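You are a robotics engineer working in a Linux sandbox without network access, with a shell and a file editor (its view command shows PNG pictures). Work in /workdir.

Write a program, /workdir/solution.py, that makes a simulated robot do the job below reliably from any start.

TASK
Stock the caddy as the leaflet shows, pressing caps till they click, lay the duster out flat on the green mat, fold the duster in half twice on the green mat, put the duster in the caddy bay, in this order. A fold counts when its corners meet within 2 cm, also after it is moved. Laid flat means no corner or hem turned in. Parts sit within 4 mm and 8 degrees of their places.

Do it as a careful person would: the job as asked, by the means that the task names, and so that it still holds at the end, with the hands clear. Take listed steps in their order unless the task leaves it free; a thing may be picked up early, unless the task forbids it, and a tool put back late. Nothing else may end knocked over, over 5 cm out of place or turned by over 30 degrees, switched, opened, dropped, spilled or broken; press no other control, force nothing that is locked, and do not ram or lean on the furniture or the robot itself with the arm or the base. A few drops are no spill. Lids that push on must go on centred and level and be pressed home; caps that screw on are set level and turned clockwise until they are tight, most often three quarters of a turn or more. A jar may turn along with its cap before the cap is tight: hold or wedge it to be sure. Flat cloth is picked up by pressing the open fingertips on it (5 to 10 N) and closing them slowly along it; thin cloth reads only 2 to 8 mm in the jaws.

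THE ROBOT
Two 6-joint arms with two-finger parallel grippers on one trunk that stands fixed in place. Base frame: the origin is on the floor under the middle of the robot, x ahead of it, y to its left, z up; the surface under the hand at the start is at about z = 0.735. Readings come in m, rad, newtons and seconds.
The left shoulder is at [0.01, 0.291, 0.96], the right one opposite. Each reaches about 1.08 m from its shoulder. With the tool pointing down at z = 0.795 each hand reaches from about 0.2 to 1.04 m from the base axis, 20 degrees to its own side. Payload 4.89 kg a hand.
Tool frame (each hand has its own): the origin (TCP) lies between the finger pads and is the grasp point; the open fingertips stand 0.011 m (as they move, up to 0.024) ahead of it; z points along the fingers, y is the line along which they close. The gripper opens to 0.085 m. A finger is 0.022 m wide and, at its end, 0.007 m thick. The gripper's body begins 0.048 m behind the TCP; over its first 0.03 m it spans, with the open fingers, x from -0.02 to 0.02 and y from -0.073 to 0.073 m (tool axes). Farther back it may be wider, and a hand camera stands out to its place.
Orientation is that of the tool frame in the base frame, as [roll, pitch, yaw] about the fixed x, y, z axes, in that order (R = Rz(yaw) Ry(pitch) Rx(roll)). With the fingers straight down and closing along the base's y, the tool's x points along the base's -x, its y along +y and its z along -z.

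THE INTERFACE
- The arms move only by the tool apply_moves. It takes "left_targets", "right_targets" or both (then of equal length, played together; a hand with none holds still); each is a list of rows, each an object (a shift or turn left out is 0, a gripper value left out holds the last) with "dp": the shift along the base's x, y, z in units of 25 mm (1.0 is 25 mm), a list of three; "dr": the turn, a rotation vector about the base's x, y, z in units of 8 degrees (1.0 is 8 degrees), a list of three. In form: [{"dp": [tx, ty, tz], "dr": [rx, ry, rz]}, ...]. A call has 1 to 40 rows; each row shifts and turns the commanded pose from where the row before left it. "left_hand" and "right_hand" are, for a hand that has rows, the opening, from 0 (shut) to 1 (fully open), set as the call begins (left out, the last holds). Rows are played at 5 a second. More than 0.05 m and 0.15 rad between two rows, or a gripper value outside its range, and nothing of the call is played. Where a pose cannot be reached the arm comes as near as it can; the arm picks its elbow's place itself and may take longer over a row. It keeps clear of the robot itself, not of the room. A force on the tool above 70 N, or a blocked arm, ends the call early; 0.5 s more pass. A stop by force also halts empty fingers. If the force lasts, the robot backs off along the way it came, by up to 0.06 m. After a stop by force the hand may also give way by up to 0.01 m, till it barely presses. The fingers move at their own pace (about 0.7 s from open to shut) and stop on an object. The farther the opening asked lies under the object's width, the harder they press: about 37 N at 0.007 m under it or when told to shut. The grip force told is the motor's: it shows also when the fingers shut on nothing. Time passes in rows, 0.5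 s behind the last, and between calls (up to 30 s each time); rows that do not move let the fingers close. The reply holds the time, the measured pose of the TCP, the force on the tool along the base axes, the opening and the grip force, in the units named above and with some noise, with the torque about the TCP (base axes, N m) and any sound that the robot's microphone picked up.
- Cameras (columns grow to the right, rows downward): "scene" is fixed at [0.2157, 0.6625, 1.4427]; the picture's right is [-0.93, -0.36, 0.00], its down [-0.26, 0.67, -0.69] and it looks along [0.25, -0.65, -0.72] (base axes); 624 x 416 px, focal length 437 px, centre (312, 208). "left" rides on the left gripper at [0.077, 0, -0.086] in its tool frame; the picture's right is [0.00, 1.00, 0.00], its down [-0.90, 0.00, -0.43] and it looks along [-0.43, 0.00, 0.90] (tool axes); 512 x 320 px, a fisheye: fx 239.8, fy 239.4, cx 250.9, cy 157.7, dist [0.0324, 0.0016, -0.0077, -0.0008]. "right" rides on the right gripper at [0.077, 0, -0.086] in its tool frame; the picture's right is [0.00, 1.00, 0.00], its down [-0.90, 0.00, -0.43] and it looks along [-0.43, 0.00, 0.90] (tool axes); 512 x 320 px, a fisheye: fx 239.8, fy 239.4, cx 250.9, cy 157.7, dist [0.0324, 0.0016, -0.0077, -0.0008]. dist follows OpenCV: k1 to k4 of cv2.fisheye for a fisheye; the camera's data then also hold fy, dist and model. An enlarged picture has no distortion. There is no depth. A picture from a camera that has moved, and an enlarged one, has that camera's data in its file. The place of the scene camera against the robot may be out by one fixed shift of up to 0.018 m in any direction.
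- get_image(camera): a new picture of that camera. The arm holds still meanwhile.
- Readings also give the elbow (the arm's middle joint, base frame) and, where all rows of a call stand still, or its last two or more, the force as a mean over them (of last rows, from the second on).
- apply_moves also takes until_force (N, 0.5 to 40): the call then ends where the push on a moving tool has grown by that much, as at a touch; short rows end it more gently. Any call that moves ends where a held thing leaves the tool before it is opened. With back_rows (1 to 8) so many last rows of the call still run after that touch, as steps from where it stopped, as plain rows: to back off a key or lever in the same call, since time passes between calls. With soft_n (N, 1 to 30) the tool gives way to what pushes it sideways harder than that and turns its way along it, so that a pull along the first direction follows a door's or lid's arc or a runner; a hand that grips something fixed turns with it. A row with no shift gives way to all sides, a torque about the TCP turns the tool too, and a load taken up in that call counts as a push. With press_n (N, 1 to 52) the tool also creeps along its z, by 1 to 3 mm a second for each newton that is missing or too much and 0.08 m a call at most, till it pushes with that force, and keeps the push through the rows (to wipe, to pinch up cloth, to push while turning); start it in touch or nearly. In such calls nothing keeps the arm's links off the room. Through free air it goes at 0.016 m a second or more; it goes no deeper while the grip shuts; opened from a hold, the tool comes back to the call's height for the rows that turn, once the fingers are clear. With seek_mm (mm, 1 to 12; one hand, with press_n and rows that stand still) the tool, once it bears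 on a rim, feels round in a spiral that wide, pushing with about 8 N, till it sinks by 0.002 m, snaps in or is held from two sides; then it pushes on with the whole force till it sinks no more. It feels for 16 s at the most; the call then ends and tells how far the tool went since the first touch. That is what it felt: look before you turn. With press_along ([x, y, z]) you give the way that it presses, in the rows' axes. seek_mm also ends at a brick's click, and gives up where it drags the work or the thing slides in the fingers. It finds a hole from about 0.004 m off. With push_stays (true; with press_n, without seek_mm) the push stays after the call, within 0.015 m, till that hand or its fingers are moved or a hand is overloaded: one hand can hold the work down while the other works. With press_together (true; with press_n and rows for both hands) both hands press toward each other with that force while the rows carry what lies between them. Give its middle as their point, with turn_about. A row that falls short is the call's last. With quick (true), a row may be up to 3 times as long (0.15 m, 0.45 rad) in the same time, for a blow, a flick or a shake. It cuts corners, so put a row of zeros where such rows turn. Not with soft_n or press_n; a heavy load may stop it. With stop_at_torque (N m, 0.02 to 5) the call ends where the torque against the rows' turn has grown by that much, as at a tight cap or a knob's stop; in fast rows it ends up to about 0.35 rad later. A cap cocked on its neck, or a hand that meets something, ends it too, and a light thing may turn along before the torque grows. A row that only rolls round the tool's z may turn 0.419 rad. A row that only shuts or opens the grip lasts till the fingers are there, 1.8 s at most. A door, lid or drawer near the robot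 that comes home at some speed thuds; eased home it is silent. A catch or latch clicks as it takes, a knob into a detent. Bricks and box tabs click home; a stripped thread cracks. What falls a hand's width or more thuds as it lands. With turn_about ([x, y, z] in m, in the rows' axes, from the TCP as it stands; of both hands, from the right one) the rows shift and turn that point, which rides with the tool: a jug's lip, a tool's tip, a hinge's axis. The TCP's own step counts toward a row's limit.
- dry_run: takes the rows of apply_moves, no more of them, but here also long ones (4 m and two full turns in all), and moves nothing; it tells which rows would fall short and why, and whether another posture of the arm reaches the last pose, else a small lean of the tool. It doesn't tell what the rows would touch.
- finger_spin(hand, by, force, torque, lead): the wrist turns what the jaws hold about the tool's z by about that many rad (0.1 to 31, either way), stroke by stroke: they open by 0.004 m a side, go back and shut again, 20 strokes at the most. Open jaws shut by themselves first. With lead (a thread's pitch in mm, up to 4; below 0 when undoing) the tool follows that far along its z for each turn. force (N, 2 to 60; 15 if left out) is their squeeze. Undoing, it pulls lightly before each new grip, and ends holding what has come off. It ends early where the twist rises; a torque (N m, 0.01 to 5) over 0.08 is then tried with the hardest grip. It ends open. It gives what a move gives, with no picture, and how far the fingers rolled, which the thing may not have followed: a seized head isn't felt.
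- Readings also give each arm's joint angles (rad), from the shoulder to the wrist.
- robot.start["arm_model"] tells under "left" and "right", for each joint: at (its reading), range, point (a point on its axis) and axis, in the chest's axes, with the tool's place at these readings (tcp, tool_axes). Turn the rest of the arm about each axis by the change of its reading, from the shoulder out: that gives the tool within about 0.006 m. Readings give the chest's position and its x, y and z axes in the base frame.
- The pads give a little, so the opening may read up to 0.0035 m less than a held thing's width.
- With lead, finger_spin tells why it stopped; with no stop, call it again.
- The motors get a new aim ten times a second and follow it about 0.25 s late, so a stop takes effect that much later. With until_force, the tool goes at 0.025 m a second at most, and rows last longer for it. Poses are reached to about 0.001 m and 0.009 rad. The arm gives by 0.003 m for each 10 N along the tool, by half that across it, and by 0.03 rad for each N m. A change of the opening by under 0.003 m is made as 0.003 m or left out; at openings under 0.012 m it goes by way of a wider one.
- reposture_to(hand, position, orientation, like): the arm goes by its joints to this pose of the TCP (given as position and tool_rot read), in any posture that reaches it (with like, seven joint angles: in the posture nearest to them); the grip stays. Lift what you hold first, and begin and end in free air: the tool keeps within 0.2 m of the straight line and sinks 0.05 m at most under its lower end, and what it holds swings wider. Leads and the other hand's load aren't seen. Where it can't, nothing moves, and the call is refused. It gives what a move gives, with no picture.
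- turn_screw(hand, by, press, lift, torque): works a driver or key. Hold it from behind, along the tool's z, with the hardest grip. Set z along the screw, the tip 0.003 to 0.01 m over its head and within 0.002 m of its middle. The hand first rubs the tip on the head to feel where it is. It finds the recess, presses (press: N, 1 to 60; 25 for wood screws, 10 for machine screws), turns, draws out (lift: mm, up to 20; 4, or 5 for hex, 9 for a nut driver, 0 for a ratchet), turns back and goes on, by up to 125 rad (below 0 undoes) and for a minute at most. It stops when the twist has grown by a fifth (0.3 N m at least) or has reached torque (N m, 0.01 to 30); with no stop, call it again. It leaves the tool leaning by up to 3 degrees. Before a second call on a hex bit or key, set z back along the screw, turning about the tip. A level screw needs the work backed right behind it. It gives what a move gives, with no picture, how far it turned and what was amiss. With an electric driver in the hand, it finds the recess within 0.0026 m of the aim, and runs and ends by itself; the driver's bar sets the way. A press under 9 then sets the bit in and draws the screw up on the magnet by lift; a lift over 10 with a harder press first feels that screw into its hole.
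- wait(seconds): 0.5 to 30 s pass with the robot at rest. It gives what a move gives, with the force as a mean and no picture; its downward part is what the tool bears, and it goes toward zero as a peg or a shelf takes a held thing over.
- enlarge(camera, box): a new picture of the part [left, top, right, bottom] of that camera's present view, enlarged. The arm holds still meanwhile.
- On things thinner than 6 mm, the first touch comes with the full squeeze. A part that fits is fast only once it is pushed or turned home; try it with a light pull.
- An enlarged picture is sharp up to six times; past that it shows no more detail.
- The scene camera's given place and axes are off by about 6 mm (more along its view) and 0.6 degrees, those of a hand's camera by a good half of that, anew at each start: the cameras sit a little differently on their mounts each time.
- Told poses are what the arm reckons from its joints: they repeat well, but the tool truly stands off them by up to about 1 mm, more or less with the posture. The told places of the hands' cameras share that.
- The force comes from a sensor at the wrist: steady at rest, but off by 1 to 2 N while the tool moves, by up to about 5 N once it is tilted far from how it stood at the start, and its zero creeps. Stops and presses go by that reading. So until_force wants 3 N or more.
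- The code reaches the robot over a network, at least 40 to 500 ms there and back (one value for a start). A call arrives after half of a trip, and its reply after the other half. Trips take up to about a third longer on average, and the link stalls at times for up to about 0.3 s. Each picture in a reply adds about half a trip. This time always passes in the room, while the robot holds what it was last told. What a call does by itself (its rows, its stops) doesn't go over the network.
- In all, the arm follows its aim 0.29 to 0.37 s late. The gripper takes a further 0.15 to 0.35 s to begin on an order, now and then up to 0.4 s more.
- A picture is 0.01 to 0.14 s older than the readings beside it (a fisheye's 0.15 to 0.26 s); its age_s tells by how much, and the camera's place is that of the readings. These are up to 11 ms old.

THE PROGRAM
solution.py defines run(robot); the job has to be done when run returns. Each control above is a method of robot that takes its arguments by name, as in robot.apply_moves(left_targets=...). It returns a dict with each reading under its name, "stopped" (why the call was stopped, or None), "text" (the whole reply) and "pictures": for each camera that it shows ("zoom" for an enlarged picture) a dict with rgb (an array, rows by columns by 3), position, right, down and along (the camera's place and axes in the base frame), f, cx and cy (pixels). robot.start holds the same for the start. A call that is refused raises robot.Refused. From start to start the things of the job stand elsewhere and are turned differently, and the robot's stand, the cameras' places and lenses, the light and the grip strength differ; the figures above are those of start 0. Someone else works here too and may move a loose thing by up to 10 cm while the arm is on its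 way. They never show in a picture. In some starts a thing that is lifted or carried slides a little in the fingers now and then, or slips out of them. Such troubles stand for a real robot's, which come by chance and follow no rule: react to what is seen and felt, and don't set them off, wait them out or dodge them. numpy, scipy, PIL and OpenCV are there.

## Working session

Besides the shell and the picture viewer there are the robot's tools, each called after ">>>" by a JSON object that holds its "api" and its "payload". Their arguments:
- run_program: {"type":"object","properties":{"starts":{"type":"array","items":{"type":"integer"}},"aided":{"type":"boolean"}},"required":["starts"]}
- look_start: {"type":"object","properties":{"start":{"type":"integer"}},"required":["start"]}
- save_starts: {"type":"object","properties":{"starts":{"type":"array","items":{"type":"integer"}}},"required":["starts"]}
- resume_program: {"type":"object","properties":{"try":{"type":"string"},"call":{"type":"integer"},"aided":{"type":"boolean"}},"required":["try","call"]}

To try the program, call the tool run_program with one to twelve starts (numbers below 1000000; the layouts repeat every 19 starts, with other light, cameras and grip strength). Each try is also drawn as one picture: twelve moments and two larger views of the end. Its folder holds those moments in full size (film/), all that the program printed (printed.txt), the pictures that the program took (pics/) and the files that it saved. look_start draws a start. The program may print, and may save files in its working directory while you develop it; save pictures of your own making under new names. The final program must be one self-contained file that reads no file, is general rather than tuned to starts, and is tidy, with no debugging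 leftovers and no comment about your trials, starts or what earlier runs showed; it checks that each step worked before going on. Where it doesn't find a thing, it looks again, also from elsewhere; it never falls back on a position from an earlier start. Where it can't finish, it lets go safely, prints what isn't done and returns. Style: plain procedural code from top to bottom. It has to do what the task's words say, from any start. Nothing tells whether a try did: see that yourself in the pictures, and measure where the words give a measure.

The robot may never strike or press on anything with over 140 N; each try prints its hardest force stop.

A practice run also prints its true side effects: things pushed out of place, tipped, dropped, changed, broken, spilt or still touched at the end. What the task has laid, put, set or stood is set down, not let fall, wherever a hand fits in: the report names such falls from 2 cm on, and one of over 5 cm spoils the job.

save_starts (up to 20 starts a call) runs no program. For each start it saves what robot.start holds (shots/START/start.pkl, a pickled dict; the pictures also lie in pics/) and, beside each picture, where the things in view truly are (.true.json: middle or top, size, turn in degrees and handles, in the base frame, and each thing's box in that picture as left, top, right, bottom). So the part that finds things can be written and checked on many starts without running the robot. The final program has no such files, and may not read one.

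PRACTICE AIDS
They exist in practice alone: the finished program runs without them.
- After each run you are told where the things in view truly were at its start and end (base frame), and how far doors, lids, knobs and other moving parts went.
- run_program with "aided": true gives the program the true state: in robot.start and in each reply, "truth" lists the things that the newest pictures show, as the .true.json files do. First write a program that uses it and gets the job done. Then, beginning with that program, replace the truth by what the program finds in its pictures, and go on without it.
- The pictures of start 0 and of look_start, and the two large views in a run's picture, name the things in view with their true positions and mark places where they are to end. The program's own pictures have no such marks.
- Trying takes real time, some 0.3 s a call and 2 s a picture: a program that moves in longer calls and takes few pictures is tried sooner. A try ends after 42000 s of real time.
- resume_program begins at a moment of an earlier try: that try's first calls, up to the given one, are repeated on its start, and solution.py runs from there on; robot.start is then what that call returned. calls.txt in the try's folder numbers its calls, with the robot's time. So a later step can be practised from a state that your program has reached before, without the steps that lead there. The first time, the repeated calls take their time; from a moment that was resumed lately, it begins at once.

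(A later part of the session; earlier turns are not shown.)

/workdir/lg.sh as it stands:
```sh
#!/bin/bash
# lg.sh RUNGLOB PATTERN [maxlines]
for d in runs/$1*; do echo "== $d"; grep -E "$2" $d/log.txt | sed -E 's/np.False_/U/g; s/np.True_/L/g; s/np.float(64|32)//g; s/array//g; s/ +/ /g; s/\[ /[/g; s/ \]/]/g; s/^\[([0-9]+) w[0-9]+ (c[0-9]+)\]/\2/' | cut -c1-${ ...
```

```bash
cd /workdir && W=220 ./lg.sh 067 "OFF|scooped|READY|FAILED" 40; ls runs | tail -20; cat src/m_drag.py; cat src/x_head.py
```

```text
== runs/067_start0
c26 scooped right 2 0.0 0.0002 0.0021
c53 OFF packet 10 [[-2, -1, 9], [0, -2, 5], [2, 0, 4], [-1, 2, 0]] 0.756
c75 READY
c93 scooped right 4 0.0 0.0005 0.0024
c94 OFF scooped 9 [[-4, -3, 5], [1, -2, 1], [3, 2, 4], [0, 4, 0]] 0.764
c97 OFF way 14 [[-3, -6, 8], [1, -5, 0], [2, 4, 9], [0, 6, 5]] 0.794
c101 OFF way 14 [[-3, -6, 8], [1, -5, 0], [2, 4, 10], [0, 6, 5]] 0.799
c105 OFF way 13 [[-3, -5, 3], [0, -6, 0], [2, 4, 9], [0, 7, 5]] 0.801
c109 OFF way 15 [[-3, -6, 7], [0, -7, 0], [3, 6, 7], [0, 8, 3]] 0.797
c113 OFF way 16 [[-4, -6, 7], [1, -8, 0], [3, 6, 8], [0, 7, 4]] 0.782
c118 OFF off 16 [[-4, -6, 7], [1, -7, 0], [3, 6, 8], [0, 7, 4]] 0.774
059_start9
060_start0
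061_start0
062_start0
063_start0
064_start0
065_start0
066_start34
066_start38
066_start39
066_start40
066_start41
066_start52
066_start61
066_start63
066_start65
066_start68
066_start70
066_start75
067_start0
def run(robot):
    global play
    try:
        robot = setup(robot); PEEK[0] = False; set_down()
        rim = view_duster(mat_point(0.0, -0.03), 0.55)
        fold_again(rim, 0); set_down()
        rim = view_duster(mat_point(0.04, -0.03, MAT_TOP + 0.008), 0.55); offs("packet"); folded(rim, 2)
        frame = frame_of(rim)
        corner = frame[np.argmax(frame @ heading(bot["mat"]["yaw"] - 2.1)[:2])]
        inward = at_height(unit(frame.mean(0) - corner), 0.0)
        corner = at_height(corner, MAT_TOP) + inward * ((rim - corner) @ inward[:2]).min()
        park("left"); clear_mat(); log("READY")
        plain = play
        def shot():
            log_picture("own", np.rot90(look("right", fingertips(here("right")) + 0.02 * inward, 0.13)["rgb"], 2))
        def spy(paths, jaws=None, **k):
            r = plain(paths, jaws, **k)
            if here("right")[2] < 0.8 and "until_force" not in k: shot()
            return r
        play = spy
        scoop("right", corner, inward, 4, 0.005); offs("scooped"); play = plain
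        bay, sockets = at_height(bot["caddy"]["place"], MAT_TOP), bearing(bot["caddy"]["axes"][:, 0])
        way = max((heading(sockets + turn) for turn in (-np.pi / 4, np.pi / 4)), key=lambda way: way @ (bay - corner))
        grip = here("right"); yaw = grip[3] + wrap(bearing(way) - bearing(-inward))
        for where in (on_tips(corner + 0.05 * UP, grip[3], grip[4:]), on_tips(bay - 0.17 * way + 0.055 * UP, yaw, -SCOOP_LEAN * way),
            on_tips(bay - 0.05 * way + 0.055 * UP, yaw, -0.4 * way), on_tips(bay + 0.06 * way + 0.05 * UP, yaw, 0.2 * heading(sockets)),
            on_tips(bay + 0.092 * way + 0.034 * UP, yaw, 0.2 * heading(sockets))):
            carry({"right": where}, step=0.012); offs("way"); shot()
        slip_off(["right"], 0.015 * way); offs("off")
        log_picture("end", look_from("right", bay + 0.09 * way, 0.3, 0.8, 0.8, field=0.6)["rgb"])
    except Exception:
        log("FAILED", traceback.format_exc()[-600:])
CAL = {18: ([0.00311, 0.00152, -0.00999, 0.00363, 0.00712, -0.0039], [0.968, 1, 1.053], [0.653, 0.187], 87.2),
       0: ([-0.00022, 0.00058, -0.00804, -2e-05, -0.00046, 0.00359], [0.983, 1, 1.019], [0.457, 0.171], 3.8),
       6: ([-0.0035, -0.00146, 0.00242, 0.00205, -0.00036, 0.00177], [0.957, 1, 1.013], [0.49, 0.339], 6.3)}
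def setup(robot):
    robot = dev_begin(robot); robot.get_image(camera="scene")
    mount, balance, spot, angle = CAL[startno()]
    bot["mount"]["left"] = np.array(mount); bot["balance"]["left"] = np.array(balance, np.float32)
    spot = at_height(spot, MAT_TOP)
    bot["mat"] = {"middle": spot, "centre": np.clip([0.52, 0.15, MAT_TOP], spot - [0.035, 0.03, 0.0], spot + [0.03, 0.0, 0.0]), "yaw": wrap(np.radians(angle), np.pi / 2)}
    t = TRUTH["caddy bay"]; bot["caddy"] = thing(CADDY, at_height(t["top"], TABLE), spin(np.radians(t["yaw"] + 90)))
    return robot
def side_shot(name):
    c = np.array(TRUTH["duster"]["centre"]); p = bot["robot"].get_image(camera="scene")["pictures"]["scene"]
    u, v = project(dict(p, origin=p["position"], axes=np.array([p["right"], p["down"], p["along"]]).T), c)
    u, v = np.clip(u, 110, 514), np.clip(v, 90, 326)
    log_picture(name, bot["robot"].enlarge(camera="scene", box=[float(u - 110), float(v - 90), float(u + 110), float(v + 90)])["pictures"]["zoom"]["rgb"])
def peek(spot, toward, name="peek"):
    v = look_from("left", at_height(spot, 0.75), 0.26, toward, 0.9, field=0.8); log_picture(name, v["rgb"])
def runno(): return int(os.path.basename(os.getcwd())[:3])
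def spread_log(tag=""):
    k = np.array(TRUTH["duster"]["own_corners"]); d = length(k[:, None] - k[None])
    log(" SPREAD", tag, round(d.max() * 1000), [round(d[i, (i + 1) % 4] * 1000) for i in range(4)], np.round((k - k.mean(0)) * 1000).astype(int).tolist())
def offs(tag):
    bot["robot"].get_image(camera="scene"); t = TRUTH["duster"]; k = np.array(t["own_corners"]); d = length(k[:, None] - k[None])
    a = bearing(k.mean(0) - t["centre"]) - np.pi / 4
    log(" OFF", tag, round(d.max() * 1000), np.round((k - [*k.mean(0)[:2], k[:, 2].min()]) @ spin(a) * 1000).astype(int).tolist(), t["top_z"])
```

```bash
cd /workdir && cat src/p4_fold.py
```

```text
# ---------------------------------------------------------------- folding and packing

def fold_once(rim, tries):
    """Pinch the middles of the near and far hems, lift until the halves hang together, and draw them out to the right."""
    ahead = heading(bot["mat"]["yaw"])
    rightward = np.cross(ahead, UP)
    near, far, along = midline(rim, ahead)
    bot["open"] = -rightward
    inset = 0.02 + 0.005 * (tries % 2)
    if not pinch({"left": pose(far - inset * along + 0.036 * UP, bearing(along)),
                  "right": pose(near + inset * along + 0.036 * UP, bearing(along))}):
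        return
    grips = {hand: here(hand) for hand in SIDE}
    crests = {hand: fingertips(grips[hand]) - 0.018 * tool_axes(grips[hand])[:, 2] for hand in SIDE}
    middle = (crests["left"] + crests["right"]) / 2
    swing = wrap(bearing(ahead) - bearing(along))

    def held(across, height, tip):
        turn = Rotation.from_rotvec(tip * ahead) * Rotation.from_rotvec(swing * UP)
        return {hand: carried(grips[hand], middle, mat_point(0.0, across, MAT_TOP + height), turn.as_rotvec()) for hand in SIDE}

    if carry({hand: shifted(grips[hand], 0.15 * UP) for hand in SIDE}, held(0.07, 0.175, 0.0), held(0.06, 0.15, 0.0),
             held(0.0, 0.11, 0.15), held(-0.092, 0.035, 0.5), held(-0.10, 0.025, 0.5), step=0.012):
        slip_off(list(SIDE), 0.04 * rightward)


def slip_off(hands, run):
    """Open the fingers and draw them off a fold level, which tips it over flat."""
    set_jaws({hand: gap(hand) + 0.012 for hand in hands})
    away = {hand: shifted(here(hand), run + 0.004 * UP) for hand in hands}
    play(route([away, {hand: shifted(away[hand], 0.06 * UP) for hand in hands}], step=0.012))
    play(route([{hand: raised(here(hand), CLEAR) for hand in hands}]))


def fold_again(rim, tries):
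    """Turn the strip's near end over onto the far one.

    The right hand lifts it by the fold until it stands as a triangle, and the left one takes its loose corners by their faces."""
    along = midline(rim, heading(bot["mat"]["yaw"]))[2]
    leftward = np.cross(UP, along)
    corners = sorted((at_height(corner, MAT_TOP + 0.002) for corner in frame_of(rim)), key=lambda corner: corner @ leftward)
    (start, end), (near, far) = (sorted(pair, key=lambda corner: corner @ along) for pair in (corners[:2], corners[2:]))
    pivot, inset = (start + end) / 2 + 0.002 * leftward, 0.014 + 0.007 * (tries % 2)

    def at_fold(angle, roll):
        turn = Rotation.from_rotvec(roll * (np.sin(angle) * leftward - np.cos(angle) * along))
        spoke, liked = turn.apply(-along), np.sin(SCOOP_LEAN) * leftward - np.cos(SCOOP_LEAN) * UP
        fingers = unit(liked - 0.6 * (liked @ spoke) * spoke)
        closing = unit(np.cross(spoke, fingers))
        return {"right": pose_from(pivot + (length(end - start) / 2 - inset - 0.004 * (roll > 2)) * spoke - 0.024 * fingers,
                                   np.array([np.cross(closing, fingers), closing, fingers]).T, np.pi / 2)}

    def at_hem(angle, roll, spot, lean):
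        turn = Rotation.from_rotvec(roll * (np.sin(angle) * leftward - np.cos(angle) * along))
        return {"left": on_tips(pivot + turn.apply(near - spot[0] * leftward + spot[1] * along - pivot),
                                bearing(turn.apply(-leftward)), lean[0] * along + lean[1] * leftward)}

    park("left")
    rising = [at_fold(np.pi / 4, roll) for roll in np.linspace(0.2, np.pi / 2, 5)]
    if not (scoop("right", at_height(start, MAT_TOP) + inset * along, leftward, 2, 0.005 + 0.003 * (tries % 3), np.pi)
            and carry(*rising[1:], step=0.012)):
        return
    log_truth("stood", "right")
    grip = at_hem(np.pi / 4, np.pi / 2, (0.044, 0.014), (0.28, -0.28))["left"]
    stops = within_reach(*({"left": shifted(grip, -back * tool_axes(grip)[:, 2] + rise * UP)} for back, rise in ((0.03, 0.1), (0.03, 0.0), (0.0, 0.0))),
                         level_pads=True)
    if stops:
        move(stops[0], jaws={"left": 0.06})
        move(*stops[1:], step=0.015)
        for opening in (0.035, 0.014, 0.0):
            set_jaws({"left": opening})
    log("straddled", gap("left"), gap("right"))
    log_truth("straddled", "left")
    log_peek("left")
    course = ((0.95, 1.57, (0.2, -0.2)), (1.25, 1.57, (0.1, -0.1)), (1.57, 1.7, (0.0, 0.0)), (1.57, 2.1, (-0.2, 0.0)),
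              (1.57, 2.5, (-0.3, 0.05)), (1.57, 2.8, (-0.3, 0.15)), (1.57, 3.01, (-0.3, 0.2)))
    if holds_cloth("left") and carry(*(at_fold(angle, roll) | at_hem(angle, roll, (0.028, 0.041), lean) for angle, roll, lean in course), step=0.012):
        log_truth("placed", "left")
        log_peek("left")
        set_jaws({"left": 0.06})
        log_truth("released", "left")
        grip = here("left")
        move({"left": shifted(grip, 0.05 * UP)}, {"left": pose(at_height(grip[:3] + 0.06 * leftward, 0.92), grip[3])}, step=0.02)
        log_truth("released", "right")
    elif fingertips(here("left"))[2] < MAT_TOP + 0.03 or not stops:
        let_go("left")
        carry(*rising[::-1], step=0.012)


def drag_into_bay(rim, tries):
    """Take the packet by its closed corner and draw it over a corner of the bay, along the bay's diagonal."""
    park("left")
    clear_mat()
    frame = frame_of(rim)
    corner = frame[np.argmax(frame @ heading(bot["mat"]["yaw"] - 2.1)[:2])]
    inward = at_height(unit(frame.mean(0) - corner), 0.0)
    corner = at_height(corner, MAT_TOP) + inward * ((rim - corner) @ inward[:2]).min()
    if not scoop("right", corner, inward, 4, 0.005 + 0.003 * (tries % 3)):
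        return
    bay, sockets = at_height(bot["caddy"]["place"], MAT_TOP), bearing(bot["caddy"]["axes"][:, 0])
    way = max((heading(sockets + turn) for turn in (-np.pi / 4, np.pi / 4)), key=lambda way: way @ (bay - corner))
    grip, bot["open"] = here("right"), -way
    yaw = grip[3] + wrap(bearing(way) - bearing(-inward))
    if carry(*({"right": where} for where in (
            on_tips(corner + 0.05 * UP, grip[3], grip[4:]), on_tips(bay - 0.17 * way + 0.055 * UP, yaw, -SCOOP_LEAN * way),
            on_tips(bay - 0.05 * way + 0.055 * UP, yaw, -0.4 * way), on_tips(bay + 0.06 * way + 0.05 * UP, yaw, 0.2 * heading(sockets)),
            on_tips(bay + 0.092 * way + 0.034 * UP, yaw, 0.2 * heading(sockets)))), step=0.012):
        log_peek("right")
        slip_off(["right"], 0.015 * way)


def corner_height(rim):
    """How high the loose corners of the folded duster stand, from how far they loom beyond their places in a slanting view."""
    middle, way = at_height(rim.mean(0), MAT_TOP), bearing(bot["open"])
    park("left")
    set_jaws({"right": OPEN})
    view = look_from("right", middle, 0.45, way, 0.9, field=0.85)
    loom, eye = duster_outline(view, middle), view["origin"]
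    heights = []
    for corner in frame_of(rim):
        if loom is not None and (corner - middle[:2]) @ bot["open"][:2] > 0.04:
            sight = unit(corner - eye[:2])
            near, far = (((points - eye[:2]) @ sight * (np.abs(cross(sight, points - corner)) < 0.02)).max() for points in (rim, loom))
            heights.append((eye[2] - MAT_TOP) * (1 - near / far))
    log("heights", np.round(np.array(heights) * 1000))
    return max(heights, default=1.0)


def pack_duster():
    """Look at the duster, do the step that its state calls for, and so on until it lies folded in the bay."""
    stage, tries, spot = 0, 0, mat_point(0.18, -0.33)
    while len(bot["lays"]) < 60 and in_a_row("missed") < 4:
        try:
            set_down()
            rim = view_duster(at_height(spot, MAT_TOP + 0.004 * stage), 0.42 if stage > 2 else 0.55)
            log_sides(rim, stage)
            if stage == 3 and np.abs(on_caddy(rim)).max() < 0.106 and folded(rim, 2):
                return
            reached = next((k for k in sorted({min(stage + 1, 3), stage, 1} - {0}, reverse=True) if folded(rim, k - 1) and on_mat(rim)), 0)
            stage, tries = (reached, 0) if reached != stage else (stage, tries + 1)
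            if tries > 5:
                stage = 0
            log_stage(stage, tries)
            spot = (mat_point(0.0, 0.0), mat_point(0.0, -0.03), mat_point(0.04, -0.03), bot["caddy"]["place"])[stage]
            if stage:
                (fold_once, fold_again, drag_into_bay)[stage - 1](rim, tries)
            bot["lays"].append("folded" if stage else spread(rim))
        except RuntimeError as trouble:
            print("trying again:", trouble)
            log("TROUBLE", traceback.format_exc()[-400:])
            bot["lays"].append("missed")
    raise RuntimeError("the duster won't come right")


# ---------------------------------------------------------------- moving the caddy

def see_caddy():
    go_and_face("right", bot["caddy"]["place"], 0.40, easy_yaw("right", bot["caddy"]["place"]))
    caddy = track_caddy()
    bot["caddy"] = caddy or bot["caddy"]
    return bool(caddy)


def carry_caddy(goal):
    """Take the caddy by a side wall, lift it a little and set it down as the goal stands."""
    caddy, pivot = bot["caddy"], np.array([0.025, 0.0, 0.0])
    facing = bearing(caddy["axes"][:, 0])
    turn = wrap(bearing(goal["axes"][:, 0]) - facing)
    start, end = point_of(caddy, pivot), at_height(point_of(goal, pivot), TABLE)
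    easy = easy_yaw("right", (start + end) / 2) - turn / 2
    for side, (along, about) in [(side, way) for way in ((0.04, 0.0), (-0.01, np.pi)) for side in (1, -1)]:
        grip = pose(point_of(caddy, np.array([along, side * 0.0985, 0.034])), easy + wrap(facing + about - easy))
        stops = [{"right": carried(grip, start, start + min(1.0, 1.5 * share) * (end - start) + 0.021 * UP, share * turn * UP)}
                 for share in np.linspace(0.0, 1.0, 7)]
        if reachable({"right": raised(grip, 0.90)}, *stops):
            break
    else:
        raise RuntimeError("the caddy is out of reach")
    move({"right": raised(grip, 0.90)}, {"right": shifted(grip, 0.03 * UP)}, jaws={"right": 0.016})
    feel({"right": grip}, 5)
    log("wall", side, along, round(turn, 2), (here("right") - grip)[:3].round(4), force("right"))
    if here("right")[2] < grip[2] + 0.008:
        set_jaws({"right": 0.0})
        log("wall gap", gap("right"), force("right"), bot["now"]["right_wrist_torque"])
        if gap("right") > 0.002 and move(stops[0], step=0.004):
            log_caddy_state()
            play(route(stops[1:], step=0.005, turn=0.04), until_force=15)
            log_caddy_state()
            feel({"right": raised(here("right"), grip[2] - 0.002)}, 8, 0.002)
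            swung = here("right")[3] - grip[3]
            place = here("right")[:3] + spin(swung) @ (caddy["place"] - grip[:3])
            bot["caddy"] = thing(CADDY, at_height(place, caddy["place"][2]), spin(facing + swung))
    set_jaws({"right": 0.016})
    move({"right": shifted(here("right"), 0.04 * UP)}, step=0.015)
    move({"right": raised(here("right"), CLEAR)})


def clear_mat():
    """Stand the caddy to the right of the mat, with a free corner of the bay toward it."""
    for _ in range(5):
        if not see_caddy():
            locate_caddy("right")
        facing = bearing(bot["caddy"]["axes"][:, 0])
        angle = min(bot["mat"]["yaw"] + np.radians([-60, -160]), key=lambda angle: abs(wrap(angle - facing)))
        place = bot["mat"]["middle"] + spin(bot["mat"]["yaw"]) @ [-0.075, -0.44, 0.0] - 0.025 * heading(angle)
        if length((place - bot["caddy"]["place"])[:2]) < 0.025 and abs(wrap(angle - facing)) < 0.2:
            return
        carry_caddy(thing(CADDY, place, spin(angle)))
    raise RuntimeError("the caddy can't be moved off the mat")


def put_caddy_back(home):
    for _ in range(3):
        if not see_caddy():
            return
        turn = wrap(bearing(home["axes"][:, 0]) - bearing(bot["caddy"]["axes"][:, 0]))
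        if length((home["place"] - bot["caddy"]["place"])[:2]) < 0.025 and abs(turn) < 0.25:
            return
        carry_caddy(home)
```

```bash
cd /workdir && cat src/p3_cloth.py
```

```text
# ---------------------------------------------------------------- seeing the mat and the duster

CLOTH = 0.296
MAT_TOP = 0.737
SCOOP_LEAN = 0.7


def mat_point(along, across, z=MAT_TOP):
    return at_height(bot["mat"]["centre"], z) + spin(bot["mat"]["yaw"]) @ [along, across, 0.0]


def locate_mat():
    for x, y in ((0.55, 0.22), (0.50, 0.05), (0.60, 0.40), (0.40, 0.22)):
        spot = np.array([x, y, MAT_TOP])
        for _ in range(2):
            colour, places = plan_view(look_from("left", spot, 0.55, field=1.15), spot, 0.36, MAT_TOP, 0.002)
            green = largest(ndimage.binary_opening(paint(colour, "mat"), iterations=3))
            log_picture("mat", colour * (1 - 0.5 * green[..., None]))
            if green.sum() < 5000:
                break
            centre, sides, angle = cv2.minAreaRect((places[green][:, :2] * 1000).astype(np.float32))
            spot = at_height(np.array(centre) / 1000, MAT_TOP)
            log("mat", spot.round(3), np.round(sides), round(angle, 1))
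            if 385 < min(sides) and max(sides) < 440:
                handy = np.clip([0.52, 0.15, MAT_TOP], spot - [0.03, 0.018, 0.0], spot + [0.025, 0.0, 0.0])
                bot["mat"] = {"middle": spot, "centre": handy, "yaw": wrap(np.radians(angle), np.pi / 2)}
                return
    raise RuntimeError("the green mat is not to be seen")


def duster_outline(view, centre):
    """The duster's outline on a level plane, anticlockwise with a point every millimetre."""
    colour, places = plan_view(view, centre, 0.30, centre[2] + 0.002)
    mask = ndimage.binary_fill_holes(largest(ndimage.binary_opening(paint(colour, "yellow"), iterations=2)))
    log_picture("plan", colour)
    if mask.sum() < 4000:
        return None
    cells = max(cv2.findContours(mask.astype(np.uint8), cv2.RETR_EXTERNAL, cv2.CHAIN_APPROX_NONE)[0], key=len)[:, 0]
    rim = ndimage.gaussian_filter1d(places[cells[:, 1], cells[:, 0], :2], 1.2, axis=0, mode="wrap")
    if area(rim) < 0:
        rim = rim[::-1]
    rim = np.vstack([rim, rim[:1]])
    run = np.concatenate([[0.0], np.cumsum(length(np.diff(rim, axis=0)))])
    marks = np.arange(0.0, run[-1], 0.001)
    return np.stack([np.interp(marks, run, rim[:, 0]), np.interp(marks, run, rim[:, 1])], -1)


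def view_duster(spot, distance):
    """Look down on the duster, first at that spot and then all over the table; returns its outline."""
    for lookout in [spot, *(mat_point(along, across) for across in (-0.33, 0.0, -0.6, 0.3) for along in (0.18, -0.12))]:
        for _ in range(3):
            hand = "left" if lookout[1] > mat_point(0.0, -0.2)[1] else "right"
            park(OTHER[hand])
            if gap(hand) < OPEN - 0.005:
                set_jaws({hand: OPEN})
            rim = duster_outline(look_from(hand, lookout, distance, field=0.95), lookout)
            log_truth("view", None)
            if rim is None:
                break
            middle = (rim.min(0) + rim.max(0)) / 2
            if np.abs(rim - lookout[:2]).max() < 0.38 * distance or length(middle - lookout[:2]) < 0.02:
                return rim
            lookout = at_height(middle, spot[2])
    raise RuntimeError("the duster is not to be found")


def cross(a, b):
    return a[..., 0] * b[..., 1] - a[..., 1] * b[..., 0]


def area(rim):
    return cross(rim, np.roll(rim, -1, axis=0)).sum() / 2


def rim_at(rim, mark):
    return rim[mark % len(rim)]


def stretch_of(rim, first, last):
    return rim_at(rim, np.arange(first, first + (last - first) % len(rim) + 1))


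def bulge(points):
    return np.abs(cross(unit(points[-1] - points[0]), points - points[0])).max()


def tip_at(rim, mark):
    """A tip of the outline: its point, its two arms, the angle between them and the way that halves it."""
    back, ahead = (unit(rim_at(rim, mark + 42 * sense) - rim_at(rim, mark + 6 * sense)) for sense in (-1, 1))
    angle = (bearing(back) - bearing(ahead)) % (2 * np.pi)
    return {"mark": mark, "point": rim[mark], "back": back, "ahead": ahead, "angle": angle,
            "inward": heading(bearing(ahead) + angle / 2)[:2]}


def tips_of(rim, arm=28):
    before, after = unit(rim - np.roll(rim, arm, axis=0)), unit(np.roll(rim, -arm, axis=0) - rim)
    turn = np.arctan2(cross(before, after), (before * after).sum(-1))
    marks = np.flatnonzero((turn > 0.7) & (turn == ndimage.maximum_filter1d(turn, 2 * arm, mode="wrap")))
    return [tip_at(rim, mark) for mark in marks]


def likely_edges(rim):
    """Pairs of tips that may be the two ends of one hem, the likeliest first; unless the duster lies mostly open, only sure ones."""
    found = []
    for first in tips_of(rim):
        for last in tips_of(rim):
            span, along = length(last["point"] - first["point"]), unit(last["point"] - first["point"])
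            skews = np.arccos(np.clip([first["ahead"] @ along, -last["back"] @ along], -1, 1))
            oddness = np.abs(np.array([first["angle"], last["angle"]]) - np.pi / 2)
            if 0.17 < span < 0.32 and ((skews < 0.6) & (oddness < 0.35)).any() and skews.max() < 0.9:
                found.append((skews.sum() + oddness.sum() + 15 * abs(span - CLOTH) + along @ [0.1, 0.4], first, last))
    found.sort(key=lambda entry: entry[0])
    log("edges", [(round(float(flaw), 2), a["point"].round(2).tolist(), b["point"].round(2).tolist()) for flaw, a, b in found])
    return [(first, last) for flaw, first, last in found
            if (flaw < 0.75 or area(rim) > 0.62 * CLOTH ** 2) and clear_of_caddy(first["point"]) and clear_of_caddy(last["point"])]


def four_corners(rim):
    """The marks of the outline's points nearest the corners of the rectangle round it, anticlockwise."""
    box = cv2.boxPoints(cv2.minAreaRect((rim * 1000).astype(np.float32))) / 1000.0
    if area(box) < 0:
        box = box[::-1]
    outward = unit(unit(box - np.roll(box, 1, axis=0)) + unit(box - np.roll(box, -1, axis=0)))
    return np.argmax(rim @ outward.T, axis=0)


def frame_of(rim):
    """Where the lines of the outline's four sides meet, anticlockwise."""
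    marks = four_corners(rim)
    sides = [stretch_of(rim, a, b) for a, b in zip(marks, np.roll(marks, -1))]
    starts, ends = (np.array([side[k * len(side) // 6:(k + 2) * len(side) // 6 + 1].mean(0) for side in sides]) for k in (1, 3))
    ways, last_ways = unit(ends - starts), np.roll(unit(ends - starts), 1, axis=0)
    return starts + ways * (cross(np.roll(starts, 1, axis=0) - starts, last_ways) / (cross(ways, last_ways) + 1e-9))[:, None]


def midline(rim, way):
    """Of the two lines that halve the duster, the one nearer that way: its start, its end and its direction."""
    frame = frame_of(rim)
    halves = np.array([at_height(point, MAT_TOP) for point in (frame + np.roll(frame, 1, axis=0)) / 2])
    ways = unit(halves - np.roll(halves, 2, axis=0))
    k = np.argmax(ways @ way)
    return halves[k - 2], halves[k], ways[k]


def folded(rim, folds):
    """Is this the outline of the duster with so many folds, its layers flush and no corner or hem turned in?"""
    frame = frame_of(rim)
    sides = np.sort(length(frame - np.roll(frame, 1, axis=0)))
    surplus = sides - CLOTH * np.repeat([0.5 if folds > 0 else 1.0, 0.5 if folds > 1 else 1.0], 2)
    lacks = length(rim[:, None] - frame).min(0)
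    inside = np.array([cv2.pointPolygonTest(frame.astype(np.float32), point.tolist(), True) for point in rim[::4]])
    log("folded?", folds, "share", round(area(rim) / CLOTH ** 2, 2), *(((surplus * 1000).round(), (lacks * 1000).round(), round(inside.min() * 1000), round(inside.max() * 1000)) if abs(surplus).max() < 0.05 else ()))
    most = 0.014 if folds else 0.0125 if in_a_row("smoothed") > 1 else 0.009
    return abs(surplus).max() < 0.016 and lacks.max() < most and abs(inside).max() < 0.012


def on_mat(rim):
    return (np.abs((rim - bot["mat"]["middle"][:2]) @ spin(bot["mat"]["yaw"])[:2, :2]) < [0.212, 0.202]).all()


def on_caddy(points):
    """Level points in the caddy's own axes."""
    return (points[..., :2] - bot["caddy"]["place"][:2]) @ bot["caddy"]["axes"][:2, :2]


def clear_of_caddy(spot):
    """Is there room for a pinch at the spot, off the bay's walls and away from the parts?"""
    own = on_caddy(spot)
    return abs(np.abs(own).max() - 0.099) > 0.045 and length(SOCKETS[:, :2] - own).min() > 0.125


# ---------------------------------------------------------------- pinching and laying

def holds_cloth(hand):
    return 0.0006 < gap(hand) < 0.02


def way_down(goals):
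    """Stops that lead from above to these poses; None if they are out of reach or leave no room between the arms."""
    closer = {hand: raised(shifted(goal, [0.0, -0.008 * SIDE[hand], 0.0]), 0.758 - 0.01 * SIDE[hand]) for hand, goal in goals.items()}
    stops = within_reach({hand: raised(goal, 0.90) for hand, goal in goals.items()}, goals, closer, level_pads=True)
    return stops and stops[:2]


def pinch(goals, opening=0.04):
    """Press the open fingertips on the cloth at these poses, close them along it by steps, and shut them clear of the table."""
    hands = sorted(goals, reverse=True)
    stops = way_down(goals)
    if not stops:
        return False
    move(*stops, jaws={h: opening for h in hands})
    for hand in hands:
        feel({hand: raised(here(hand), 0.752)}, 3)
    stay(hands, 2, press_n=5)
    for width in np.linspace(opening, 0.01, 5)[1:]:
        stay(hands, 1, {h: width for h in hands}, press_n=5)
    move({h: shifted(here(h), 0.004 * UP) for h in hands})
    set_jaws({h: 0.0 for h in hands})
    log("pinched", hands, [gap(h) for h in hands], [float(round(here(h)[2], 4)) for h in hands])
    return all(holds_cloth(h) and gap(h) > 0.00175 for h in hands)


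def scoop(hand, edge, inward, layers, push, liked=0.0):
    """Take all layers by their edge: one pad pushes against it on the mat and lifts it, and the other closes on it."""
    wide, floor = 0.055 if layers < 4 else 0.07, 0.0
    slant = (0.0004 + 0.002 * layers) / wide
    yaw = grip_across(edge, inward, liked)[3]

    def pad_at(reach, height, lean, opening=wide):
        where = pose([0.0, 0.0, 0.0], yaw, lean, bearing(inward))
        across = np.sin(lean) * UP + np.cos(lean) * inward
        ahead = (0.024 - 0.013 * (opening / OPEN) ** 2.7) * tool_axes(where)[:, 2]
        middle = edge + reach * inward + (floor + height) * UP + opening / 2 * across
        return {hand: carried(where, ahead, middle, across * np.sign(inward[1]) * tilt * (lean - slant))}

    for tilt in (0.0, 0.25, 0.5, -0.25, 0.75):
        approach = pad_at(-0.015, 0.15, slant), pad_at(-0.015, 0.012, slant)
        if reachable(*approach, *(pad_at(push + 0.006, 0.013, SCOOP_LEAN, opening) for opening in (wide, 0.0))):
            break
    else:
        return False
    move(*approach, jaws={hand: wide})
    for _ in range(3):
        feel(pad_at(-0.015, -0.006, slant), 3)
        if here(hand)[2] < pad_at(0.0, 0.004, slant)[hand][2]:
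            break
    else:
        return False
    floor = here(hand)[2] - pad_at(0.0, 0.0, slant)[hand][2]
    play(route([pad_at(push, 0.0, slant)], step=0.004), press_n=3)
    play(route([pad_at(push + 0.003, 0.006, slant), pad_at(push + 0.005, 0.011, SCOOP_LEAN / 2),
                pad_at(push + 0.006, 0.013, SCOOP_LEAN)], step=0.003, turn=0.09))
    for opening in np.linspace(wide, 0.0, 5)[1:]:
        play(route([pad_at(push + 0.006, 0.013, SCOOP_LEAN, opening)]), {hand: opening})
    stay([hand], 2)
    log("scooped", hand, layers, tilt, round(floor, 4), gap(hand))
    return 0.0018 < gap(hand) < 0.0025 * layers


def let_go(*hands):
    """Open those of the hands that are down at the cloth and draw them off it, back along the fingers and then up."""
    hands = [hand for hand in hands if here(hand)[2] < 0.85 or holds_cloth(hand)]
    if hands:
        set_jaws({hand: max(0.016, 3.5 * gap(hand)) for hand in hands})
        away = {hand: shifted(here(hand), [*(-0.055 * here(hand)[4:]), 0.015]) for hand in hands}
        play(route([away, {hand: shifted(away[hand], 0.04 * UP) for hand in hands}], step=0.012))
        play(route([{hand: raised(here(hand), max(0.90, here(hand)[2])) for hand in hands}], step=0.025), {hand: 0.06 for hand in hands})


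def set_down():
    """Lower the duster onto the mat if a hand still holds it up, and let go."""
    high = [hand for hand in SIDE if holds_cloth(hand) and fingertips(here(hand))[2] > MAT_TOP + 0.04]
    if len(high) == 1 and not holds_cloth(OTHER[high[0]]):
        park(OTHER[high[0]])
    if high:
        middle = np.mean([fingertips(here(hand)) for hand in high], axis=0)
        goals = mat_point(-0.08, 0.0, min(middle[2], MAT_TOP + 0.25)), mat_point(0.07, 0.0, MAT_TOP + 0.03)
        carry(*({hand: shifted(here(hand), goal - middle) for hand in high} for goal in goals), step=0.02)
    let_go(*SIDE)


def grip_across(spot, way, liked, z=0.772):
    """The pose for a pinch at the spot, with the fingers closing along that way and a yaw near the liked one."""
    return pose(at_height(spot, z), liked + wrap(bearing(way) + np.pi / 2 - liked, np.pi))


def stretch():
    """Draw the hands apart until the cloth between them is just taut; returns the span between the fingertips."""
    left, right = here("left"), here("right")
    way = unit(left[:3] - right[:3])
    feel({"left": shifted(left, way * (0.45 - length(left[:3] - right[:3])))}, 4)
    span = length(fingertips(here("left")) - fingertips(here("right"))) - 0.006
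    log("span", round(span, 3), force("left"), force("right"), gap("left"), gap("right"))
    return span


def pair_poses(along, height, span, yaws, tip=0.42):
    """Both hands side by side over the mat, leaning in toward each other and, by tip, back."""
    return {hand: on_tips(mat_point(along, side * span / 2, MAT_TOP + height), yaws[hand],
                          spin(bot["mat"]["yaw"]) @ [-tip, -side * 0.42, 0.0]) for hand, side in SIDE.items()}


def carry(*stops, **pace):
    """Move what the hands hold through the goals; False if they are out of reach or it slips."""
    stops = within_reach(*stops)
    return bool(stops) and move(*stops, **pace)


def lay_out(hanging, lying):
    """Both hands hold the duster: lift it, pull it taut and draw it out over the mat from near to far, with those yaws."""
    apart = length(fingertips(here("left")) - fingertips(here("right")))
    if not carry({h: shifted(here(h), 0.05 * UP) for h in SIDE}, pair_poses(-0.10, 0.33, apart - 0.01, hanging, 0.2),
                 step=0.03, ease=0.5):
        return False
    span = stretch()
    log_truth("stretched", "left")
    return (holds_cloth("left") and holds_cloth("right") and carry(pair_poses(-0.22, 0.30, span, hanging), step=0.025, ease=1.0)
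            and not stay(list(SIDE), 3)
            and carry(pair_poses(-0.12, 0.225, span, hanging), pair_poses(0.075, 0.045, span, lying),
                      pair_poses(0.125, 0.016, span, lying), step=0.02))


def trail_way(hand):
    return heading(bot["mat"]["yaw"] - 1.21 * SIDE[hand])


def handy_yaw(hand, yaw):
    """The yaw, kept to those at which the hand works freely over the mat."""
    middle = easy_yaw(hand, bot["mat"]["centre"]) - 0.3 * SIDE[hand]
    return np.clip(yaw, middle - 1.0, middle + 1.0)


def trail_out(hand, *course):
    """Hang the duster over the mat and lower it, so that its lowest tip trails; each stop is a run, a height and a lean."""
    park(OTHER[hand])
    start, way = here(hand), trail_way(hand)
    yaw = handy_yaw(hand, start[3])
    for back in (-0.07,) if hand == "left" else (0.0, 0.05, 0.10):
        top, *lower = (on_tips(mat_point(0.0, 0.0, MAT_TOP + height) + max(run - back, -0.28) * way, yaw, lean * way)
                       for run, height, lean in course)
        risen = pose(at_height(0.7 * start + 0.3 * top, top[2] + 0.06), yaw, 0.5, bearing(top[:3] - shoulder(hand)))
        stops = within_reach(*({hand: where} for where in (raised(start, max(start[2], 0.89)), risen, top, *lower)))
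        if stops:
            return move(*stops[:3], step=0.035, ease=0.8) and not stay([hand], 3) and move(*stops[3:], step=0.02)
    return False


def view_held(holder):
    """The outline of the duster as the free hand sees it, and how far it trails from the holder."""
    spot = mat_point(0.0, 0.03 * SIDE[holder])
    set_jaws({OTHER[holder]: OPEN})
    rim = duster_outline(look_from(OTHER[holder], spot, 0.47, 0.9 * SIDE[holder], 0.38, field=1.0), spot)
    log_truth("held", None)
    if rim is None:
        return None, 0.0
    return rim, ((rim - fingertips(here(holder))[:2]) @ trail_way(holder)[:2]).max()


def trail(holder):
    """Trail the duster from high up, and from lower if it proves to hang short; returns its outline, or None."""
    for course, least in ((((0.12, 0.385, 0.7), (-0.15, 0.255, 0.5), (-0.24, 0.17, 0.4)), 0.17),
                          (((0.12, 0.29, 0.6), (-0.16, 0.14, 0.5), (-0.25, 0.04, 0.5)), 0.0)):
        if not trail_out(holder, *course):
            break
        rim, run = view_held(holder)
        log("trails", holder, round(run, 3))
        if run > least:
            return rim
    return None


def take_tip(hand, rim, way, margins, thickest=0.02):
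    """Pinch the duster as far out that way as a margin inside its outline allows; if that is no good, go on to the next margin."""
    grid = np.stack(np.meshgrid(*(np.arange(low, high, 0.005) for low, high in zip(rim.min(0), rim.max(0)))), -1).reshape(-1, 2)
    grid = grid[(length(grid - fingertips(here(OTHER[hand]))[:2]) > 0.13) & (length(grid - shoulder(hand)[:2]) < 0.92)]
    depths = np.array([cv2.pointPolygonTest(rim[::3].astype(np.float32), point.tolist(), True) for point in grid])
    spots = [max(filter(clear_of_caddy, grid[depths > margin]), key=lambda spot: spot @ way[:2], default=None) for margin in margins]
    spots = [spot for spot in spots if spot is not None]
    for k, spot in enumerate(spots):
        out = spot - grid[(depths > 0) & (length(grid - spot) < 0.08)].mean(0) + 0.003 * way[:2]
        grip = grip_across(spot, heading(bearing(out) + k * np.pi / 2), easy_yaw(hand, spot) - 0.4 * SIDE[hand], 0.80)
        log("take", hand, k, spot.round(3))
        if pinch({hand: grip}, 0.046) and (gap(hand) < thickest or k == len(spots) - 1):
            return True
        let_go(hand)
    return False


def open_up(rim, tries):
    """Open the duster hand over hand: the newest grip stays, the other hand takes the tip that trails, and both lay it out."""
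    holder = "right" if length(rim - shoulder("right")[:2]).min() < 0.86 else "left"
    park(OTHER[holder])
    if not take_tip(holder, rim, heading(1.2 + 2.4 * tries), (0.026, 0.036, 0.018)):
        return
    laid = False
    for _ in range(6):
        free = OTHER[holder]
        rim = view_held(holder)[0] if laid else trail(holder)
        log("HELD", holder, laid, rim is not None and round(area(rim) / CLOTH ** 2, 2))
        if rim is None or laid and likely_edges(rim):
            return
        if not (take_tip(free, rim, heading(bot["mat"]["yaw"] + 2.95 * SIDE[free]), (0.022, 0.04, 0.058), 0.0032) if laid
                else take_tip(free, rim, trail_way(holder), (0.021, 0.032, 0.014))):
            return
        turn = wrap(bot["mat"]["yaw"] + np.pi / 2 - bearing(here("left") - here("right")))
        yaws = {hand: handy_yaw(hand, here(hand)[3] + turn * (hand == free)) for hand in SIDE}
        laid = lay_out(yaws, yaws)
        holding = [hand for hand in (free, holder) if holds_cloth(hand)]
        if len(holding) != 1 and not (laid and holding):
            return
        holder = holding[0]
        let_go(OTHER[holder])


def lay_by_edge(first, last):
    """Pinch the duster at both ends of a hem and lay it out; False if the hands can't get at them."""
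    along = unit(last["point"] - first["point"])
    turns_over = along @ heading(1.4)[:2] < 0
    tips = dict(zip(SIDE, (first, last) if turns_over else (last, first)))
    facing = bearing(tips["left"]["point"] - tips["right"]["point"]) - np.pi / 2
    turn = wrap(bot["mat"]["yaw"] - facing)
    twists = (np.pi / 4, np.pi / 2) if turns_over else (-np.pi / 4, 0.0)
    grips = {hand: wrist_spared(hand, grip_across(tip["point"] + 0.02 * tip["inward"], tip["inward"],
                                                  facing - SIDE[hand] * (np.pi / 2 + twists[0])),
                                turn + SIDE[hand] * max(twists, key=abs)) for hand, tip in tips.items()}
    if length(grips["left"][:2] - grips["right"][:2]) < 0.17 or not way_down(grips):
        return False
    log("edge lay", "flip" if turns_over else "same", [round(grips[h][3], 1) for h in SIDE])
    if pinch(grips, 0.046):
        lay_out(*({hand: here(hand)[3] + turn + SIDE[hand] * twist for hand in SIDE} for twist in twists))
    return True


def touch_down(hand, grip, opening):
    """Set the open fingertips on the cloth; False if the place is out of reach."""
    stops = within_reach({hand: raised(grip, 0.88)}, {hand: grip}, level_pads=True)
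    if stops:
        move(*stops, jaws={hand: opening})
        feel({hand: raised(here(hand), 0.752)}, 3)
    return bool(stops)


def draw_out(hand, tip, out, lack):
    """One fingertip pins the cloth while the other, pressing on the corner's tip, opens and draws it out."""
    inset = 0.024 + 0.005 * (in_a_row("smoothed") % 2)
    if touch_down(hand, grip_across(tip - inset * out, out, -SIDE[hand] * 0.6, 0.785), 0.036):
        stay([hand], 2, press_n=5)
        start = here(hand)
        for run in np.linspace(0.0, lack + 0.002, 2 + int(lack / 0.007))[1:]:
            play({hand: [raised(shifted(start, run / 2 * out), here(hand)[2])]}, {hand: 0.036 + run}, press_n=5)
        move({hand: raised(here(hand), 0.79)}, step=0.008)
        move({hand: raised(here(hand), 0.88)})


def wipe_out(hand, tip, out, lack):
    """Stroke a corner that lies turned in outward, with a pad just clear of the flat cloth."""
    behind = max(0.027, lack + 0.006)
    if touch_down(hand, grip_across(tip - (behind - 0.03) * out, out, -SIDE[hand] * 0.6, 0.785), 0.06):
        low = shifted(here(hand), 0.0065 * UP)
        end = shifted(low, (behind + lack + 0.003) * out)
        play(route([{hand: low}, {hand: end}, {hand: raised(end, 0.79)}], step=0.008))
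        play(route([{hand: raised(end, 0.88)}]))


def smooth_corners(rim):
    """Where the duster lies square but for its corners, smooth those; False if it doesn't, or if that has stopped helping."""
    frame = frame_of(rim)
    outs = unit(frame - frame.mean(0))
    lacks = (frame * outs).sum(1) - (rim @ outs.T).max(0)
    if (np.abs(length(frame - np.roll(frame, 1, axis=0)) - CLOTH).max() > 0.016 or not 0.006 < lacks.max() < 0.05
            or in_a_row("smoothed") > 1 and lacks.sum() > bot["lack"] - 0.003):
        return False
    bot["lack"] = lacks.sum()
    fronts = [rim[rim @ out > (rim @ out).max() - 0.004] for out in outs]
    blunt = [lack > 0.023 or lack > 0.011 and np.ptp(cross(out, front)) > 0.025 for out, lack, front in zip(outs, lacks, fronts)]
    for k in sorted(np.flatnonzero(lacks > 0.005), key=lambda k: (blunt[k], outs[k, 1])):
        hand = "left" if outs[k, 1] > 0 else "right"
        log("corner", hand, round(lacks[k], 3), "wipe" if blunt[k] else "draw")
        park(OTHER[hand])
        tip = at_height(fronts[k].mean(0) + 0.0017 * outs[k], MAT_TOP)
        if blunt[k]:
            wipe_out(hand, tip, at_height(outs[k], 0.0), lacks[k])
            break
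        draw_out(hand, tip, at_height(outs[k], 0.0), lacks[k])
    return True


def in_a_row(name):
    """How many of the latest steps with the duster went by that name."""
    return next((k for k, past in enumerate(reversed(bot["lays"])) if past != name), len(bot["lays"]))


def spread(rim):
    """Take one step toward a duster that lies flat, the finest that its state allows; returns that step's name."""
    share = area(rim) / CLOTH ** 2
    if share > 0.85 and on_mat(rim) and smooth_corners(rim):
        return "smoothed"
    if (share > 0.8 or in_a_row("laid") < 3) and any(lay_by_edge(*edge) for edge in likely_edges(rim)):
        return "laid"
    open_up(rim, in_a_row("opened"))
    return "opened"
```

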